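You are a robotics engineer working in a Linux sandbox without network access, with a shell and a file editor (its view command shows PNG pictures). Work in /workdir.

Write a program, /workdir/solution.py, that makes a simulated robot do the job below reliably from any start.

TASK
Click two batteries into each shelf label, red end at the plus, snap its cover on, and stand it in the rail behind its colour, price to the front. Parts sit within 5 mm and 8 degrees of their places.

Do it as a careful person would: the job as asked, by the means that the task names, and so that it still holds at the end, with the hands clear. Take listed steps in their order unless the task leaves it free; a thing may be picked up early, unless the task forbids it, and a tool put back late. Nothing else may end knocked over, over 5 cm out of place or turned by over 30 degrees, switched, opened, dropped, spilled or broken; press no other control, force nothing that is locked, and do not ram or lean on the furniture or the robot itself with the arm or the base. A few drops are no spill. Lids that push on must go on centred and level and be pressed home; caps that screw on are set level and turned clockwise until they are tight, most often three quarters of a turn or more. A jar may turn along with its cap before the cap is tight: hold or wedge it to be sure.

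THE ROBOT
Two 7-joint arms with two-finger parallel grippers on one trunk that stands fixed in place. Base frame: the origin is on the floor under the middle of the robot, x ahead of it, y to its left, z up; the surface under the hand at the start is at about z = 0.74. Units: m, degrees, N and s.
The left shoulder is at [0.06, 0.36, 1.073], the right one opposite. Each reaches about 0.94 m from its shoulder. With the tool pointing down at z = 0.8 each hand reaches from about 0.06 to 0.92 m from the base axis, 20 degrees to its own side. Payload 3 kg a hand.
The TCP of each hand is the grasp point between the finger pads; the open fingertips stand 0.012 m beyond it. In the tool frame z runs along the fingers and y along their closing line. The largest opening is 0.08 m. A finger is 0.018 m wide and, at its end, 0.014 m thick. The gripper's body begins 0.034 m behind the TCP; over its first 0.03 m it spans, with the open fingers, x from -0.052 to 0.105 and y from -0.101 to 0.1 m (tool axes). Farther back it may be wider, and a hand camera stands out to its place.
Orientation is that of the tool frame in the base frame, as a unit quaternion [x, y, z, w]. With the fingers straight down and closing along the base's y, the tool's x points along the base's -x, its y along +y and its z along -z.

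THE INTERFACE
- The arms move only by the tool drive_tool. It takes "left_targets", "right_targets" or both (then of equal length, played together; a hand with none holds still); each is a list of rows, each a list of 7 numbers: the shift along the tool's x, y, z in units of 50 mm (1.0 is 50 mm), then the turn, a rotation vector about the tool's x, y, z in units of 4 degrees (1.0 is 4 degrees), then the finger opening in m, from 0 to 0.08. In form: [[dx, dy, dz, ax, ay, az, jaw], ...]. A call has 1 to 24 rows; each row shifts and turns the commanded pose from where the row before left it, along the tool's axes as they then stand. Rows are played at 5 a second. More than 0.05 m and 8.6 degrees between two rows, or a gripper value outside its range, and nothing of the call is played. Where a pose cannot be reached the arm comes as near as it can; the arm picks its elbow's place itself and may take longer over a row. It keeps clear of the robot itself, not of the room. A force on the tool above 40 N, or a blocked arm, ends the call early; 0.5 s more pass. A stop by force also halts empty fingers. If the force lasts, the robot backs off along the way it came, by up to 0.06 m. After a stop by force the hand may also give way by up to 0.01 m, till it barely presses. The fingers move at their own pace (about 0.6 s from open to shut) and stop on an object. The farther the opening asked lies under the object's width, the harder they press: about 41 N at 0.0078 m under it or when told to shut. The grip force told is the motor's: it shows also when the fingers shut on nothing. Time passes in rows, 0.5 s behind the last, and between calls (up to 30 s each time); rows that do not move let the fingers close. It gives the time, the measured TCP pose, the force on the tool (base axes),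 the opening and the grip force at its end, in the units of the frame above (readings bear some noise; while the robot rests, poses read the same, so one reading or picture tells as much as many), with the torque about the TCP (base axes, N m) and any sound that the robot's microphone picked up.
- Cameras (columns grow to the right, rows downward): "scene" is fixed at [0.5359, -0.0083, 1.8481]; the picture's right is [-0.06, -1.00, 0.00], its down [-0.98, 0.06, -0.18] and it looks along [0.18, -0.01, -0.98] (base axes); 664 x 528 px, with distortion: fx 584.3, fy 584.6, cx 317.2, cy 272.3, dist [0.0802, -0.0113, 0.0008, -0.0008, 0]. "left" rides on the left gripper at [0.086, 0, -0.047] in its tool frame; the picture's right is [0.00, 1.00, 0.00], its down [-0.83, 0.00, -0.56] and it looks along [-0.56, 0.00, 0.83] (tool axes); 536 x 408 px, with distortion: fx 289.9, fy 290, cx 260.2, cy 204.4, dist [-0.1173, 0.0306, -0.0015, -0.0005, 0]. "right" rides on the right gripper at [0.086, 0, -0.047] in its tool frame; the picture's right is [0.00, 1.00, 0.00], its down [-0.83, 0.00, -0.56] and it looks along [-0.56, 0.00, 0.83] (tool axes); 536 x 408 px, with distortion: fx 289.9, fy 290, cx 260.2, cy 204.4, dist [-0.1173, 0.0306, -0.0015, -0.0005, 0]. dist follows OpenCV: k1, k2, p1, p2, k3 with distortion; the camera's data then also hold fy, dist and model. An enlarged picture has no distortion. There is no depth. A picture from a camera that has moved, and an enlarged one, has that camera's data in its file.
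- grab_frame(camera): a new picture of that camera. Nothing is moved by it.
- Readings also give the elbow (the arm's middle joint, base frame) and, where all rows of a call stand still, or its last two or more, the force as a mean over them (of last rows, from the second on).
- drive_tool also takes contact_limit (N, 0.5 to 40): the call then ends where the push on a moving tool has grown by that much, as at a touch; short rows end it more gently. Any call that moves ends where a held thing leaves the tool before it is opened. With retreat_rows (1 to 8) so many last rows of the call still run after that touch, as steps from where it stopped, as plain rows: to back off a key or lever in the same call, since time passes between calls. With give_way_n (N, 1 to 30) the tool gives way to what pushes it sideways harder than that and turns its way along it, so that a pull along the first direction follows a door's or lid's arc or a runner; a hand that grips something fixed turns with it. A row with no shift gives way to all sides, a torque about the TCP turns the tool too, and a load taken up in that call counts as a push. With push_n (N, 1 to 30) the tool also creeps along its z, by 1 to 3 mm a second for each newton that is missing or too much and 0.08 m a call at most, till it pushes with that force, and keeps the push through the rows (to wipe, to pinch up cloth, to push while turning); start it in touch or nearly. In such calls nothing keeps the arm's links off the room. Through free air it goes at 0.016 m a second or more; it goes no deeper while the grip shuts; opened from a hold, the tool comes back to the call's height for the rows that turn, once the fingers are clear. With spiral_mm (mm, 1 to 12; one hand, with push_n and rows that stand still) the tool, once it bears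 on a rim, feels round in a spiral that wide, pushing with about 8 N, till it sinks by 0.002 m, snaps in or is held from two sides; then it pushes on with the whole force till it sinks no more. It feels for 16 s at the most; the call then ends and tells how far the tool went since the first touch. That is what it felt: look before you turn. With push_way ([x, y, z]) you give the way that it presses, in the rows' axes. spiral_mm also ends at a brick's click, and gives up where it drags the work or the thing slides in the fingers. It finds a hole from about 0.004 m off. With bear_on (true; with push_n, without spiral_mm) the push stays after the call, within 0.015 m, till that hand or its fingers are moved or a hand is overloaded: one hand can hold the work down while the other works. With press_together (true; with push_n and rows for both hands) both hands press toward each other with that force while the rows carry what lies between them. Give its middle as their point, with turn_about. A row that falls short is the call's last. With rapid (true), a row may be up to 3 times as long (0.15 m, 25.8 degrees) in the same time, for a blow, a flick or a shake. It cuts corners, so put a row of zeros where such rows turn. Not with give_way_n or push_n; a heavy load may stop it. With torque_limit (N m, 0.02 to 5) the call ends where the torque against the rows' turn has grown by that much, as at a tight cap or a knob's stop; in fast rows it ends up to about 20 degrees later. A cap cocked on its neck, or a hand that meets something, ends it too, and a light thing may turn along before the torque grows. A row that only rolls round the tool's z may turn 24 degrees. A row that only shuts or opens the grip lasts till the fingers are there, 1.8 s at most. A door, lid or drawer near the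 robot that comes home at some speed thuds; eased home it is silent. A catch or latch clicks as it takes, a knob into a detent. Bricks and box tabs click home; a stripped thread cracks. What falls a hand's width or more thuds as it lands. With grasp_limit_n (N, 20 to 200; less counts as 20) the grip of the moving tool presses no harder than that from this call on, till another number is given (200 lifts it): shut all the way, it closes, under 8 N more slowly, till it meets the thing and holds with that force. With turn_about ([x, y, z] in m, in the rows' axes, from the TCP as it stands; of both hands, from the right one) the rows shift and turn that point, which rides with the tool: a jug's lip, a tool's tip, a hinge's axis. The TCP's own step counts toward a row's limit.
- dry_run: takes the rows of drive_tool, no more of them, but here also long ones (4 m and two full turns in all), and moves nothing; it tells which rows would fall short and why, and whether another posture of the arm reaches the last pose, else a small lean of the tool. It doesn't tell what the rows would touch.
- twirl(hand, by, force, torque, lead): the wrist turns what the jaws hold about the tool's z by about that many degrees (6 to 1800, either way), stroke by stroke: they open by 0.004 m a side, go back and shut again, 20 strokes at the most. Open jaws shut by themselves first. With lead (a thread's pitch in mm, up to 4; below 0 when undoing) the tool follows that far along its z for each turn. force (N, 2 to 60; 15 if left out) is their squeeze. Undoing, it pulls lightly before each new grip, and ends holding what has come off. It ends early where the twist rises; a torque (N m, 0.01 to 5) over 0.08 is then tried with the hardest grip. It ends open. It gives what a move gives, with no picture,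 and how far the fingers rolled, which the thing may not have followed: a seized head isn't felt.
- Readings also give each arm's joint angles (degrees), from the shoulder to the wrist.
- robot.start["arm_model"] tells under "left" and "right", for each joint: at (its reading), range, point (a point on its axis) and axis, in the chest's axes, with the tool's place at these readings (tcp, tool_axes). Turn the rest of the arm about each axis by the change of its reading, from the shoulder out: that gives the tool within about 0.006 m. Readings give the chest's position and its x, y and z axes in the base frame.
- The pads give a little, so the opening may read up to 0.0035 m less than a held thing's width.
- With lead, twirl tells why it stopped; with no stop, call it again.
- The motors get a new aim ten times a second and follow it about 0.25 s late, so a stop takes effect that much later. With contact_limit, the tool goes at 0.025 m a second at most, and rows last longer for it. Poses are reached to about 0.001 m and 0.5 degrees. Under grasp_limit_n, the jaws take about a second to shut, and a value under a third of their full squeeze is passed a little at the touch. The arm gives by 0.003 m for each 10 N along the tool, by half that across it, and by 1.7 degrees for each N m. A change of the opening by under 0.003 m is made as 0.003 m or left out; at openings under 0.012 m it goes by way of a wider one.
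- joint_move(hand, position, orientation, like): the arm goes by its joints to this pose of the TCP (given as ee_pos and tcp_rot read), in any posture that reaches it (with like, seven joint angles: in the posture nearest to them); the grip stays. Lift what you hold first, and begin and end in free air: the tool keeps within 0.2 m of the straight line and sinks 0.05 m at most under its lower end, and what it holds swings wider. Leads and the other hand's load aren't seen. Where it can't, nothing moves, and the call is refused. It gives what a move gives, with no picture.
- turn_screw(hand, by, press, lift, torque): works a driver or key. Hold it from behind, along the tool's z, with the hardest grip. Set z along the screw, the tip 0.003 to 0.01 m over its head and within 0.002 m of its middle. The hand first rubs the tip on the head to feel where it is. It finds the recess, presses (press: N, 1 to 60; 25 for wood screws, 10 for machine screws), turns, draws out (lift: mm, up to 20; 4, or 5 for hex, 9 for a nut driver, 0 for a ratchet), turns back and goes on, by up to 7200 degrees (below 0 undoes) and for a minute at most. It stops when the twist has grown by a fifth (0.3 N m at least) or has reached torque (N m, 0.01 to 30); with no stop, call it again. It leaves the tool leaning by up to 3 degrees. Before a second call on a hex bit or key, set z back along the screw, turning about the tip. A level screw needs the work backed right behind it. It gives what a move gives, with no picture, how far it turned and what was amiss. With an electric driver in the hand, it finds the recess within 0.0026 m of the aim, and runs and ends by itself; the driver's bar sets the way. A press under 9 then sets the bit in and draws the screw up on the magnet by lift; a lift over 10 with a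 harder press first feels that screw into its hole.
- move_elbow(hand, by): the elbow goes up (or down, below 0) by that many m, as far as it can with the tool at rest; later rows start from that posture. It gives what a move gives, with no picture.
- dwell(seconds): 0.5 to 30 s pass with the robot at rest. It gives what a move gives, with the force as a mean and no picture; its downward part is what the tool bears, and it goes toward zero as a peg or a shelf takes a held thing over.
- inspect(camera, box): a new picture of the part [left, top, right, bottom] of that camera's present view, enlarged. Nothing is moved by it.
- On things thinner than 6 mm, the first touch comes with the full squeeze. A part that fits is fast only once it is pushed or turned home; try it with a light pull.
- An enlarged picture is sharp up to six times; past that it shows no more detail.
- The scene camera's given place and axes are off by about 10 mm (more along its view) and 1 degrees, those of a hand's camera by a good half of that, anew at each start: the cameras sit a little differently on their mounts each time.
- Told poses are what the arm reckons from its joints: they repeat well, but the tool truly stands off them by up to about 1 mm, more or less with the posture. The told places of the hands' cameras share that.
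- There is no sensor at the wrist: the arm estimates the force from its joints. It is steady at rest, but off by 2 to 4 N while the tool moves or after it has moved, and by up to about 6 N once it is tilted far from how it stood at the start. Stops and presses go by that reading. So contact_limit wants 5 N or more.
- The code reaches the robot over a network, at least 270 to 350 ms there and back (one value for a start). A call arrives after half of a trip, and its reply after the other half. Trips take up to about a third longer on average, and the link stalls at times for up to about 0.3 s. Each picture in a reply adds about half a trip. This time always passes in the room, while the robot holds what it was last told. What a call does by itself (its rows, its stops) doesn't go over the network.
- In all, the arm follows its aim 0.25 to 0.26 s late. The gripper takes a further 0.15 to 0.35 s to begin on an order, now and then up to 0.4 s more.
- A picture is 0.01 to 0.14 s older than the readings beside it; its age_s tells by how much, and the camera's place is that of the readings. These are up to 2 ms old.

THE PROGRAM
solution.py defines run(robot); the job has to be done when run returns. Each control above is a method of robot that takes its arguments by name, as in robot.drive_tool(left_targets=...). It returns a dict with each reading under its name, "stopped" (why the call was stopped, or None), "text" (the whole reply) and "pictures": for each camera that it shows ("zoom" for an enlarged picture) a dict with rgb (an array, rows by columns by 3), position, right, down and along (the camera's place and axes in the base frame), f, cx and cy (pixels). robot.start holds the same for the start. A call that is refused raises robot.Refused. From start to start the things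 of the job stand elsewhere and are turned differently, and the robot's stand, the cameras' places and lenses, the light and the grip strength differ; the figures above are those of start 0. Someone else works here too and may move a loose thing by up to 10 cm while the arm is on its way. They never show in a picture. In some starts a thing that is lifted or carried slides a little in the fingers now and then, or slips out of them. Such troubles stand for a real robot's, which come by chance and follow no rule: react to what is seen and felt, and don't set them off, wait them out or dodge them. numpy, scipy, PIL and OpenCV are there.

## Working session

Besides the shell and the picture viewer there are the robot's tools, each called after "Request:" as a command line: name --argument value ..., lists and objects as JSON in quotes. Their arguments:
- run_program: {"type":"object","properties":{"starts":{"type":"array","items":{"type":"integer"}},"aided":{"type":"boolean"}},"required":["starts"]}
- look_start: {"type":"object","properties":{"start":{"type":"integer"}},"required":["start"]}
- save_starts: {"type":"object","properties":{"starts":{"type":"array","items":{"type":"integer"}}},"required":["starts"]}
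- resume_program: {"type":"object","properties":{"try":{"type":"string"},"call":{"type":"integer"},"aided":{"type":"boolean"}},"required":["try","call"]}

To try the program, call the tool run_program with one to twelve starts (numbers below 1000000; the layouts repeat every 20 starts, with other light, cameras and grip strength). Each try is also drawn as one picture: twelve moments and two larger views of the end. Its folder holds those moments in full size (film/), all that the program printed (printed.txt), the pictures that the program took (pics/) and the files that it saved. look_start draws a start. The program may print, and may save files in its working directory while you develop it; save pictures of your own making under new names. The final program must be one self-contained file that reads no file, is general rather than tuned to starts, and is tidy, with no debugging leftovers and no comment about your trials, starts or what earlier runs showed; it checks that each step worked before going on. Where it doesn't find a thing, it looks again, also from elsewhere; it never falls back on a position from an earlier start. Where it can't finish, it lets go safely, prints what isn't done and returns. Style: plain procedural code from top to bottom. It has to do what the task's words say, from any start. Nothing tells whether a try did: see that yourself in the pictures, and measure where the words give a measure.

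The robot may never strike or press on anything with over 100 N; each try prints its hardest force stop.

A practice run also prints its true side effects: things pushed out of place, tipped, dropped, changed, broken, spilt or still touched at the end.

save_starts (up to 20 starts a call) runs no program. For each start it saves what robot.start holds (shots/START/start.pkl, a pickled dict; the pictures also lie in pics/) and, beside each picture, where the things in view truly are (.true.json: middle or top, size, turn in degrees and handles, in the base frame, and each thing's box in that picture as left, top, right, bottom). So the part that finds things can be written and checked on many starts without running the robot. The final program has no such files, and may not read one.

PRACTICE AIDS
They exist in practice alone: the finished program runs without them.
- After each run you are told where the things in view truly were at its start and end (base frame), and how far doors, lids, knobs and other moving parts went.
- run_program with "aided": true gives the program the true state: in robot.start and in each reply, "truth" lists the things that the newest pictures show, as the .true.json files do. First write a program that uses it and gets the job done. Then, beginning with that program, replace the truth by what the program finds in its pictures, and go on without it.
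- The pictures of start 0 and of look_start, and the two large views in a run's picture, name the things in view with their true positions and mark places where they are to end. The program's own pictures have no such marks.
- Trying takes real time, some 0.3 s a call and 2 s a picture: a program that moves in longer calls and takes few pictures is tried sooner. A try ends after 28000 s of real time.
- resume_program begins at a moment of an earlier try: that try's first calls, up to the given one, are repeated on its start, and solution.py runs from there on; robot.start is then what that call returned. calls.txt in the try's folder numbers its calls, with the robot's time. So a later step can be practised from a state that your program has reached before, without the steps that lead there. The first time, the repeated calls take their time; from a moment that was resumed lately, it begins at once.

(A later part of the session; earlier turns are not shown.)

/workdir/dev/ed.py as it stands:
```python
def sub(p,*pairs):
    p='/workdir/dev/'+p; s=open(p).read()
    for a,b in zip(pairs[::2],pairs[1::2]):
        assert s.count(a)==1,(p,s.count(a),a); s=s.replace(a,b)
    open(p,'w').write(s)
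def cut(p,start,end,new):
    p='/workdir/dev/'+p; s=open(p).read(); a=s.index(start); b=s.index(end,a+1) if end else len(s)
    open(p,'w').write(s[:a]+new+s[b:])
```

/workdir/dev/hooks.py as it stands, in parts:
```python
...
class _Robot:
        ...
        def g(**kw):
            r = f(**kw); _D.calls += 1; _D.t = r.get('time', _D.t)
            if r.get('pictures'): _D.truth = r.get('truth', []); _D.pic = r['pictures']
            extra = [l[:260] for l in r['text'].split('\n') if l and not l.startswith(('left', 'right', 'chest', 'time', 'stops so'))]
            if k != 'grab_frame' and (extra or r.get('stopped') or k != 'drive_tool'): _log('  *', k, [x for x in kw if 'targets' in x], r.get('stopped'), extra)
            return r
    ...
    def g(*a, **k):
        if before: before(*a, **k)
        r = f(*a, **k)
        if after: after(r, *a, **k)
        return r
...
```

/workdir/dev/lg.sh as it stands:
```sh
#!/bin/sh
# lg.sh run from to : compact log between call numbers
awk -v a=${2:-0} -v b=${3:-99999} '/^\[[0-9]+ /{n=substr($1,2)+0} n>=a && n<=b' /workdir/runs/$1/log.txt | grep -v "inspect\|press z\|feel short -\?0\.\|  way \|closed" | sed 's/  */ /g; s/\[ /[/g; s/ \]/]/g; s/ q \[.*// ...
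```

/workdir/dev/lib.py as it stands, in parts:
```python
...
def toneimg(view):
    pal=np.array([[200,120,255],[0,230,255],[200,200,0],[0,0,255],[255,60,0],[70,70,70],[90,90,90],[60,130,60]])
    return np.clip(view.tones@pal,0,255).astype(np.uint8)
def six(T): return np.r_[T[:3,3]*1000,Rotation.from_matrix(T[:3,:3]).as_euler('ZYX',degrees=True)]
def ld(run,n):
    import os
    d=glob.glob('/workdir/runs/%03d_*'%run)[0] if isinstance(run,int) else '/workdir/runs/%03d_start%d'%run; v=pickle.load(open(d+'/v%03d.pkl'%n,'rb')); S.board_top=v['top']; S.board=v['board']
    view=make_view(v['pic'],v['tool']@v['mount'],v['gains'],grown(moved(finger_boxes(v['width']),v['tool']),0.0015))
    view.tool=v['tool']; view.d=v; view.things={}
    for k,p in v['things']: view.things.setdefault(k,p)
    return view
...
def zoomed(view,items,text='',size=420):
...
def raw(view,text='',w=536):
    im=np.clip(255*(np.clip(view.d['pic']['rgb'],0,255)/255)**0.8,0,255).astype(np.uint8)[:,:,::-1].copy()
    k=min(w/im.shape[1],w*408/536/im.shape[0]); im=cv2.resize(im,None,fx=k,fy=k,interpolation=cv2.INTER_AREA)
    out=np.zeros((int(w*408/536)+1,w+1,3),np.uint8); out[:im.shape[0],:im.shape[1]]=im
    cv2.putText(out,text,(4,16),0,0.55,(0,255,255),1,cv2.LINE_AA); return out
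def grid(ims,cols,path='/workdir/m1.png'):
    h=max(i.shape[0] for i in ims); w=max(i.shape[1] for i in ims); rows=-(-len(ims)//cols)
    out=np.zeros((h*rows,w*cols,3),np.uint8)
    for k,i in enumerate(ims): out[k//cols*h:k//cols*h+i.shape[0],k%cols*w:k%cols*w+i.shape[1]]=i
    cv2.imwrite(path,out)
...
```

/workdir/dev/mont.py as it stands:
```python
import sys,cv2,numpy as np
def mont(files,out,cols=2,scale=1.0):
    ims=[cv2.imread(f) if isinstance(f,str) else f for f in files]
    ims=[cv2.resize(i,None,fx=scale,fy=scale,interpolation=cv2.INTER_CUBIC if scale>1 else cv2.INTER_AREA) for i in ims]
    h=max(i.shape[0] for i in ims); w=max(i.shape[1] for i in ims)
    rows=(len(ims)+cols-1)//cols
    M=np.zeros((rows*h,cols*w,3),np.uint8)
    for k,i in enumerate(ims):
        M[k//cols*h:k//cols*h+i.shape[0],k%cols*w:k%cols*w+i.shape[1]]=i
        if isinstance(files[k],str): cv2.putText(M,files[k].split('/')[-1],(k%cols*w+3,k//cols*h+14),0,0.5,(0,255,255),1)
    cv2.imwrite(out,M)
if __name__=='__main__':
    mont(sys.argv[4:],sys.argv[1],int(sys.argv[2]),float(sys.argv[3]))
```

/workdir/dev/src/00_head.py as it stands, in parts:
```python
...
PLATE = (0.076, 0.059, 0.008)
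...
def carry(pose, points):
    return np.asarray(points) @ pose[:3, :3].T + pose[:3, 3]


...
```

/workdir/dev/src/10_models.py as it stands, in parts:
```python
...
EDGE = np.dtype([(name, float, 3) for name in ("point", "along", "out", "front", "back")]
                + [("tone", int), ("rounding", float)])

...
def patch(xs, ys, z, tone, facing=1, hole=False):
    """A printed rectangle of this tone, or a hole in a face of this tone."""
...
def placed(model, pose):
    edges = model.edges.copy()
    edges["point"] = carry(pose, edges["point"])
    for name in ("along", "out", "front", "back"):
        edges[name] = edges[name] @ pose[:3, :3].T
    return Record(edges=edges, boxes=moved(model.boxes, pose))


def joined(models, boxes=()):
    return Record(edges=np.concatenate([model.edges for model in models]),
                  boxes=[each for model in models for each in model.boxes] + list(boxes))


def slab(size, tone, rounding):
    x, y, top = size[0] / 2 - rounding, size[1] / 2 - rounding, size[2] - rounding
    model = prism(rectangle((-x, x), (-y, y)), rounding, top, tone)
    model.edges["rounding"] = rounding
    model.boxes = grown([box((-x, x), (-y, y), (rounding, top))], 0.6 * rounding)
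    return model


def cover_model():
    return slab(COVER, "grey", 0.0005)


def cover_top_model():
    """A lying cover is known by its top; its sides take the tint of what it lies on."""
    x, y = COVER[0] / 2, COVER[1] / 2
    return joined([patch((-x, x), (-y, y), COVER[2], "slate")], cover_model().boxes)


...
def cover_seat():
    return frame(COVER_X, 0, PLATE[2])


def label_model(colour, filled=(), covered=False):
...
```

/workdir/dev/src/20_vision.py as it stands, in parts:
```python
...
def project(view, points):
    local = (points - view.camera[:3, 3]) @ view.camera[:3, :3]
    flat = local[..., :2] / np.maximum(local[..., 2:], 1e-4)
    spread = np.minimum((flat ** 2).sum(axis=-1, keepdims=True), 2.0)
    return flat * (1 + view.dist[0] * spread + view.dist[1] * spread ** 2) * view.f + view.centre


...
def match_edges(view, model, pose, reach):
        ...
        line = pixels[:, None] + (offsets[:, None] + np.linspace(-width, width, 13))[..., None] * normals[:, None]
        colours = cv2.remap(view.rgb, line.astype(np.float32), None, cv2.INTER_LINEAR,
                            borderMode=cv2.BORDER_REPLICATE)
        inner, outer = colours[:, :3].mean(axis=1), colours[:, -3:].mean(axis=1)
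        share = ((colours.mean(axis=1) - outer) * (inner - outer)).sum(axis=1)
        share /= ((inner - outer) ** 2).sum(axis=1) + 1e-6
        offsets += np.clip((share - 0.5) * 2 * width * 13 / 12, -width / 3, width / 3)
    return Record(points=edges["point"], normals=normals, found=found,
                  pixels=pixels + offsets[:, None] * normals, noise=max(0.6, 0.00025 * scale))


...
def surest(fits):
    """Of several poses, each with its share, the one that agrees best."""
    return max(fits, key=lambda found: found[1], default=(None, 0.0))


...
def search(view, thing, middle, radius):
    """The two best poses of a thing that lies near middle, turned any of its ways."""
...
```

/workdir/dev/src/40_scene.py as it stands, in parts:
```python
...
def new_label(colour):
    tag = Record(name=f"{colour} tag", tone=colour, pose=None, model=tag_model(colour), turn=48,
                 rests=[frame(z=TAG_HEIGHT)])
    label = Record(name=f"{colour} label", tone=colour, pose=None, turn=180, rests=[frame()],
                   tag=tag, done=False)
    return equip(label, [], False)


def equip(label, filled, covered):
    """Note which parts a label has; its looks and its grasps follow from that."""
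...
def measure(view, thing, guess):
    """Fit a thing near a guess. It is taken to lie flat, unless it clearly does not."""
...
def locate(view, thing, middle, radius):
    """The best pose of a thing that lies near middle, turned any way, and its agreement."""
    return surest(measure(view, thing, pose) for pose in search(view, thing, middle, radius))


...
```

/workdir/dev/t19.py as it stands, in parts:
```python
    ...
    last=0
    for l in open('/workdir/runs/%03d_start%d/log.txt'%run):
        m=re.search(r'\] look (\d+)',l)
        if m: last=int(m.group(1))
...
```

View /workdir/runs/019_start0/film.png

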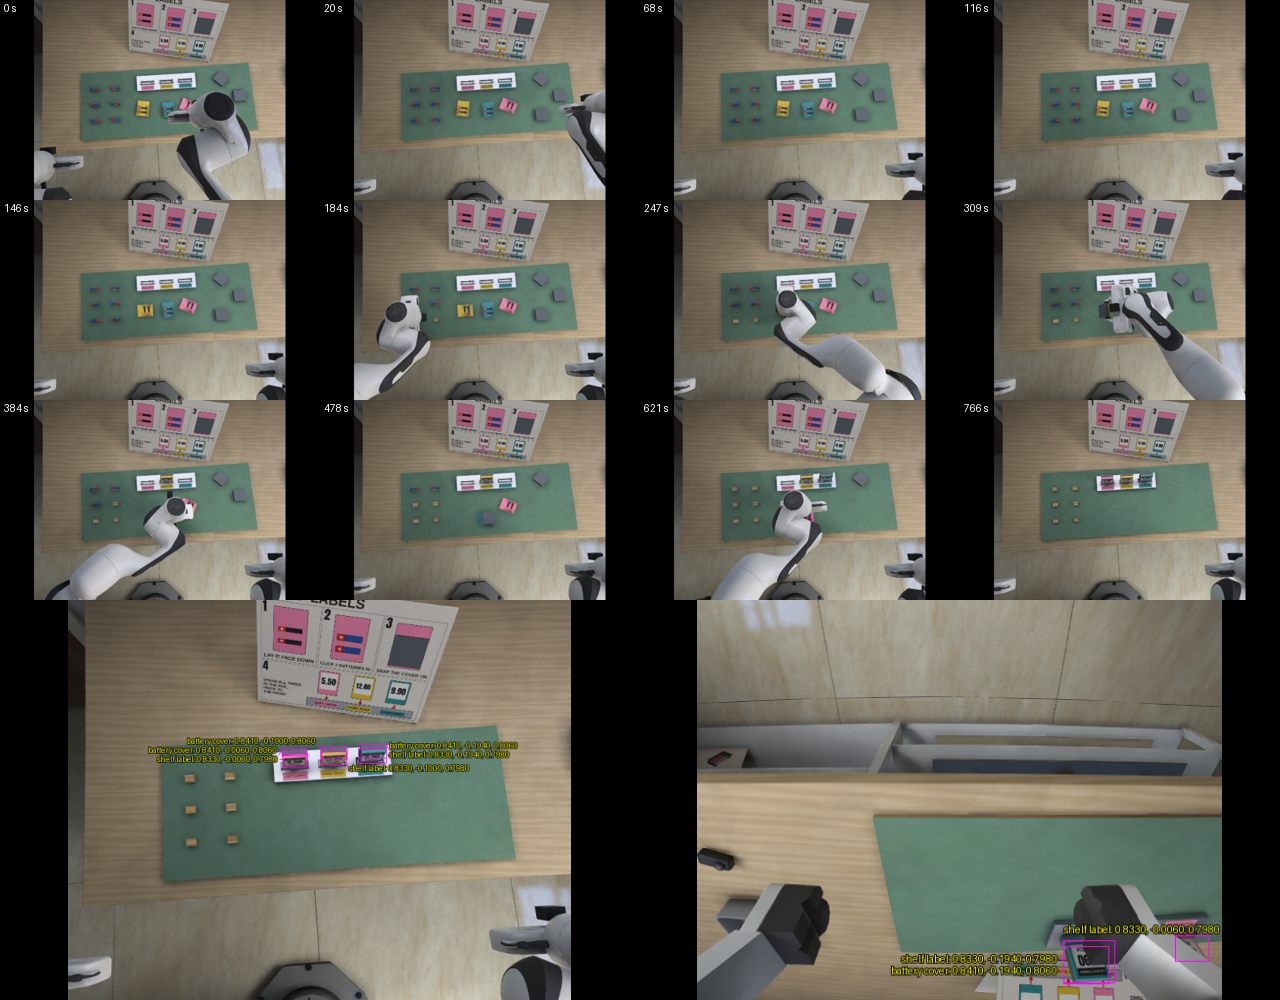

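```bash
cd /workdir/dev; python3 - <<'EOF'
exec(open('lib.py').read())
a=[]
v=ld((19,11),49); m=label_model('teal',[0,1],True); l=equip(new_label('teal'),[0,1],True); p,s=measure(v,l,v.things['teal label']); print(six(p),s)
a+=[zoomed(v,[(m,p)],'49',440),cv2.resize(toneimg(v),(440,440))]
for q in ((0.03,0,0.008),(-0.008,0,0.022),(0.06,0,0),(0,0.05,0),(0.038,0,0.004),(0.019,0,0.015),(0,-0.05,0)):
    px=project(v,carry(p,q)).astype(int); c=v.rgb[px[1]-2:px[1]+3,px[0]-2:px[0]+3].mean((0,1)); print(q,c.round(),cv2.cvtColor(c[None,None],cv2.COLOR_RGB2HSV)[0,0])
print(v.d['gains'])
a+=[raw(ld((19,11),n),str(n),440) for n in (37,83,90,91)]
grid(a,3)
EOF
cd ..; dev/lg.sh 019_start11 183 250 | grep -v look | cut -c1-150 | head -40;  dev/lg.sh 019_start11 400 432 | grep -v look | cut -c1-150 | head -40; dev/lg.sh 019_start19 206 230 | grep  "battery" | cut -c1-150 | head -12
```

```text
[ 576.56 -164.23  747.83   91.43   -0.     -0.  ] 0.6014492753623188
(0.03, 0, 0.008) [39. 71. 73.] [183.92   0.47  72.9 ]
(-0.008, 0, 0.022) [ 84.  92. 103.] [214.42   0.18 102.57]
(0.06, 0, 0) [ 90. 127. 112.] [156.76   0.29 126.53]
(0, 0.05, 0) [ 74. 106.  95.] [159.43   0.3  106.18]
(0.038, 0, 0.004) [30. 70. 72.] [182.84   0.58  71.9 ]
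(0.019, 0, 0.015) [19. 28. 30.] [189.16   0.36  29.67]
(0, -0.05, 0) [ 84. 115. 102.] [153.91   0.27 115.35]
[1.01 1.   1.03]
[183 360s] * drive_tool ['right_targets'] stopped in row 15 (right hand): the held thing left the tool; the commanded pose is now the measured one ['s
[183 360s] !! SETBACK the right arm was stopped on its way [0.42, 0.58, 0.94, 0.94, 0.61, 0.61]
[183 360s] == recover 
[185 366s] * joint_move [] None []
[185 366s] == survey 
[191 377s] * joint_move [] None []
[195 382s] scene board [[465.0, 795.0], [-675.0, 175.0]] 
 pink label [585.9 -360. 747.8 0.2] 
 yellow label [722.8 -249.6 797.8 0.3] 
 teal label [578.6 -164.7 747.8 90.] 
 pink tag [700.3 -154.7 760.3 0.3] 
 yellow tag [700.8 -249.7 760.3 0.3] 
 teal tag [701.3 -344.7 760.3 0.3] 
 battery [712.3 109.5 761. -90.6] 
 battery [632.1 108.7 761. 89.8] 
 battery [712.8 7.8 761. 89.5] 
 battery [671.3 -100.5 753.1 126.2] 
 cover [640.4 -585.7 747.8 -41.3] 
 cover [721.6 -508.7 747.8 -0.2]
[195 382s] == add_battery teal label
[198 401s] sight battery [633.8 109.7 761. 89.6 -0. 0.] err [-0.2 -0.3 0.] trueyaw 90.0 tilt 11 [0.9, 0.92]
[206 414s] load battery change [-1. 0.1 -0. 0.1 0.3 -0.] [604.5 -183.6 820.4 179.7 -0.1 -0.2] err [0.5 -0.6 -0.6] trueyaw 180.0 tilt 9 [0.89] w 0.0094
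[206 414s] sight teal label [579.1 -165. 747.8 90.1 0. 0.] err [-0.9 0. 0.3] trueyaw -180.0 tilt 0 [0.98, 0.98]
[215 429s] * drive_tool ['left_targets'] None ['heard: snap']
[218 432s] sight teal label [577.8 -163.4 747.8 90.4 0. 0.] err [-0.2 -0.4 0.3] trueyaw -179.0 tilt 0 [0.98, 0.96]
[218 432s] == add_battery teal label
[220 436s] sight battery [713.5 9.6 761. 89.7 -0. -0.] err [-0.5 -0.4 0.] trueyaw 90.0 tilt 11 [0.9, 0.9]
[228 450s] load battery change [-0.2 0.1 0.4 0. 0.6 -0.] [601.9 -160.6 820.2 179.9 -0.6 12.] err [-0.1 -0.6 -0.8] trueyaw -180.0 tilt 23 [0.89] w 0.00
[228 450s] sight teal label [577.7 -163.9 747.8 90.3 0. 0.] err [-0.3 -0.9 0.3] trueyaw -179.0 tilt 0 [0.94, 0.93]
[236 464s] * drive_tool ['left_targets'] None ['heard: snap']
[239 467s] sight teal label [576.5 -162.6 747.8 90.7 0. 0.] err [-0.5 0.4 0.3] trueyaw -179.0 tilt 0 [0.97, 0.95]
[239 467s] == add_cover teal label
[241 474s] * joint_move [] None []
[243 477s] sight cover [723.1 -509.9 747.8 0.2 -0. 0.] err [0.1 0.1 -0.2] trueyaw -90.0 tilt 0 [0.95, 0.95]
[400 837s] * drive_tool ['left_targets'] stopped in row 11 (left hand): the held thing left the tool; the commanded pose is now the measured one ['sto
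[400 837s] !! SETBACK the left arm was stopped on its way [0.89, 0.9]
[400 837s] == recover 
[401 843s] == survey 
[410 860s] scene board [[465.0, 800.0], [-675.0, 175.0]] 
 pink label [563.9 -170.7 747.8 89.5] 
 yellow label [723.7 -249.6 797.8 0.3] 
 teal label [724.3 -344.6 797.8 0.3] 
 pink tag [701.2 -154.7 760.3 0.3] 
 yellow tag [701.7 -249.7 760.3 0.3] 
 teal tag [702.3 -344.7 760.3 0.3] 
 battery [612.9 -65.1 753.1 -141.5] 
 battery [671.2 -100.4 753.1 125.4] 
 cover [640.7 -585.6 747.8 -41.3]
[410 860s] == add_battery pink label
[412 874s] sight battery [614.1 -62.7 753.1 -141. -0. -0.] err [0.1 0.3 0.1] trueyaw -141.0 tilt 8 [0.94, 0.94]
[420 887s] load battery change [0.1 -0.2 0.3 -0.1 0.2 0.] [588.3 -189.7 821.7 179.7 -0.2 -0.1] err [0.3 0.3 -0.3] trueyaw 179.0 tilt 16 [0.81] w 0.009
[420 887s] sight pink label [564.5 -169.8 747.8 90.5 0. 0.] err [-0.5 0.2 0.3] trueyaw 180.0 tilt 0 [0.98, 0.98]
[428 900s] * drive_tool ['right_targets'] None ['heard: snap']
[431 904s] sight pink label [563.3 -170.3 747.8 89.9 0. 0.] err [-0.7 -0.3 0.3] trueyaw 180.0 tilt 0 [0.99, 0.98]
[431 904s] == add_battery pink label
[431 904s] !! SETBACK no hand can take the battery [0.99, 0.98]
[431 904s] == recover 
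[432 908s] == survey 
 battery [732.5 208.8 761.3 90.9] 
 battery [812.9 210.6 761.3 -90.1] 
 battery [813.4 109.5 761.3 89.9] 
[216 432s] == add_battery teal label
[219 447s] sight battery [733.1 209. 761.3 90.5 0. 0.] err [0.1 -1. 0.3] trueyaw 90.0 tilt 11 [0.94, 0.94]
[227 460s] load battery change [-0.4 -0.1 0.2 -0. -0.1 0.] [681.5 -70.8 822.7 -179.8 -0. 12.1] err [1.5 0.2 0.7] trueyaw -180.0 tilt 23 [0.84] w 0.009
```

View /workdir/m1.png

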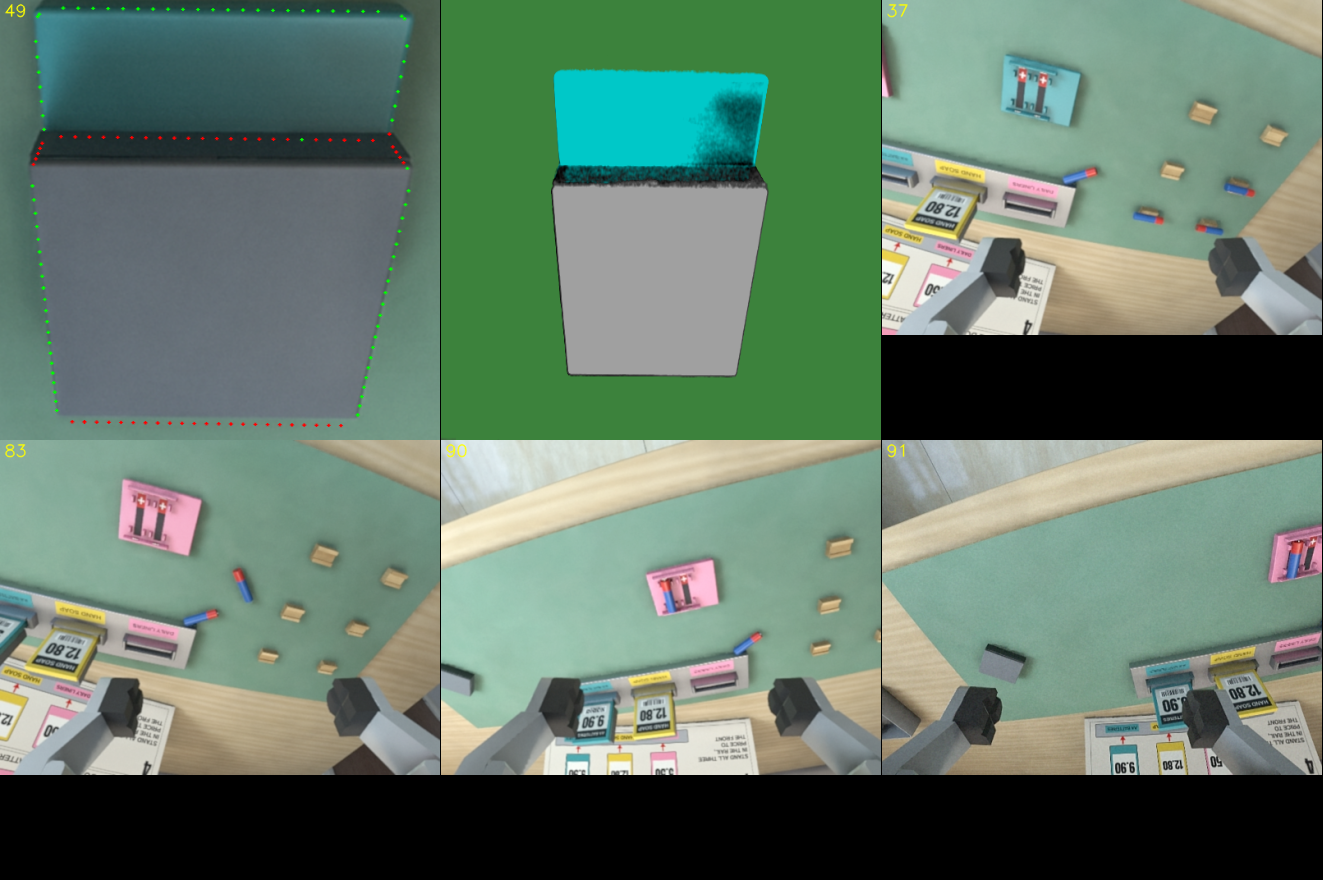

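```bash
cd /workdir/dev; cp -r src src_019; python3 - <<'EOF'
exec(open('/workdir/dev/ed.py').read())
sub('src/10_models.py','[("tone", int), ("rounding", float)])','[("tone", int), ("rounding", float), ("play", float)])')
sub('src/20_vision.py','noise=max(0.6, 0.00025 * scale))','\n                  noise=np.maximum(0.6, (0.00025 + edges["play"]) * scale))'.strip('\n').replace('                  noise','noise',1))
EOF
cat > t20.py <<'EOF'
exec(open('lib.py').read())
import re
def mk(col,kind):
    base=[slab(PLATE,col,0.0015),patch((-0.033,0.021),(-0.0246,0.0246),0,col,facing=-1,hole=True)]
    c={'A':cover_model(),'B':cover_top_model()}[kind]; c=placed(c,cover_seat()); c.edges['play']=0.0004
    return joined(base+[c])
for run in ((19,11),(19,0),(19,15),(19,19),(18,8)):
    cov=None; seen=set()
    for l in open('/workdir/runs/%03d_start%d/log.txt'%run):
        m=re.search(r'\] look (\d+)',l)
        if m: last=int(m.group(1))
        m=re.search(r'== turn_upright (\w+)',l)
        if m:
            col=m.group(1); o=[]
            if col in seen and run!=(19,11): continue
            ns=(last,last+1) if col not in seen else (last-2,last-1)
            seen.add(col)
            for n in ns:
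                v=ld(run,n); g=v.things[col+' label']
                for k in 'AB':
                    t=equip(new_label(col),[0,1],True); t.model=mk(col,k)
                    p,s=surest([measure(v,t,g),locate(v,t,g[:3,3],0.03)]); o.append('%s %.2f %s'%(k,s,six(inv(g)@p)[[0,1,3]].round(1)))
            print(run[1],col,ns,*o)
EOF
python3 t20.py
```

```text
11 yellow (27, 28) A 1.00 [-1.   0.1 -0. ] B 0.93 [-1.   0.1 -0. ] A 0.80 [-0.8  0.1 -0.4] B 0.99 [-0.8  0.1 -0.5]
11 teal (48, 49) A 1.00 [0.3 1.1 0.4] B 0.89 [0.3 1.1 0.4] A 0.81 [-1.7  0.  -0.4] B 0.85 [-1.6  0.  -0.4]
11 teal (51, 52) A 0.78 [-1.3  1.5 -0.5] B 0.78 [-1.4  1.9 -0.6] A 0.99 [-0.1  0.6  0.1] B 0.80 [-0.1  1.1 -0.2]
11 teal (56, 57) A 0.83 [-1.3  1.  -0.7] B 0.82 [-1.4  1.3 -0.5] A 0.98 [0.3 0.2 0.1] B 0.86 [ 0.2  0.8 -0.3]
11 teal (61, 62) A 0.69 [-1.7  1.2 -0.6] B 0.83 [-1.6  1.2 -0.4] A 0.91 [-0.7 -0.1 -0.4] B 0.86 [-0.8  0.3 -0.5]
11 teal (66, 67) A 0.81 [-1.1  1.1 -0.1] B 0.79 [-1.2  1.5 -0.3] A 0.99 [0.4 0.3 0. ] B 0.76 [0.3 0.8 0. ]
11 teal (71, 72) A 0.82 [-0.7  0.8 -0.1] B 0.82 [-0.7  1.1 -0.1] A 0.99 [-0.1  0.1  0.5] B 0.87 [-0.2  0.8  0.2]
0 yellow (27, 28) A 1.00 [-2.5  7.7  0.2] B 1.00 [-2.5  7.7  0.2] A 0.99 [-0.4  0.9 -0. ] B 1.00 [-0.3  0.9 -0. ]
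0 teal (43, 44) A 1.00 [-1.2  4.6 -0.1] B 1.00 [-1.2  4.6 -0.1] A 0.99 [0.3 0.6 0.3] B 1.00 [0.3 0.6 0.2]
0 pink (59, 60) A 1.00 [-0.   0.1 -0. ] B 0.89 [-18.1   0.2 179.7] A 1.00 [-0.   0.6 -0.1] B 0.97 [ 0.   0.6 -0.1]
15 yellow (27, 28) A 1.00 [-1.4  2.5  0.2] B 1.00 [-1.5  2.5  0.2] A 1.00 [-0.3 -0.1  0.4] B 1.00 [-0.2 -0.1  0.4]
15 teal (43, 44) A 1.00 [-2.5  3.3 -0.3] B 1.00 [-2.5  3.3 -0.3] A 0.84 [ 1.4 -0.4  0.4] B 1.00 [ 1.4 -0.4  0.4]
15 pink (59, 60) A 0.99 [-2.3  6.6 -0.2] B 0.84 [-2.3  6.6 -0.1] A 1.00 [ 0.2 -0.1  0.4] B 0.82 [ 0.1 -0.1  0.4]
19 yellow (27, 28) A 1.00 [-1.6  1.5 -0. ] B 1.00 [-1.6  1.5 -0. ] A 1.00 [-0.9 -0.7 -0.2] B 0.98 [-0.8 -0.7 -0. ]
19 teal (48, 49) A 1.00 [-1.7  3.7  0.4] B 1.00 [-1.8  3.7  0.4] A 0.99 [-0.7 -0.7 -0.1] B 1.00 [-0.7 -0.7  0.1]
19 pink (64, 65) A 1.00 [-0.9  4.1 -0.1] B 0.89 [-19.4   4.1 179.8] A 1.00 [-0.2  0.2 -0. ] B 0.98 [-0.1  0.1 -0. ]
8 yellow (34, 35) A 0.99 [-2.1 -3.3 -0.5] B 0.97 [-2.1 -3.3 -0.5] A 1.00 [-0.8 -1.8 -0. ] B 1.00 [-0.8 -1.7 -0.1]
8 teal (51, 52) A 1.00 [0.  1.8 0.2] B 0.89 [0.  1.8 0.2] A 0.81 [-1.5 -1.2  0.3] B 1.00 [-1.5 -1.2  0.2]
```

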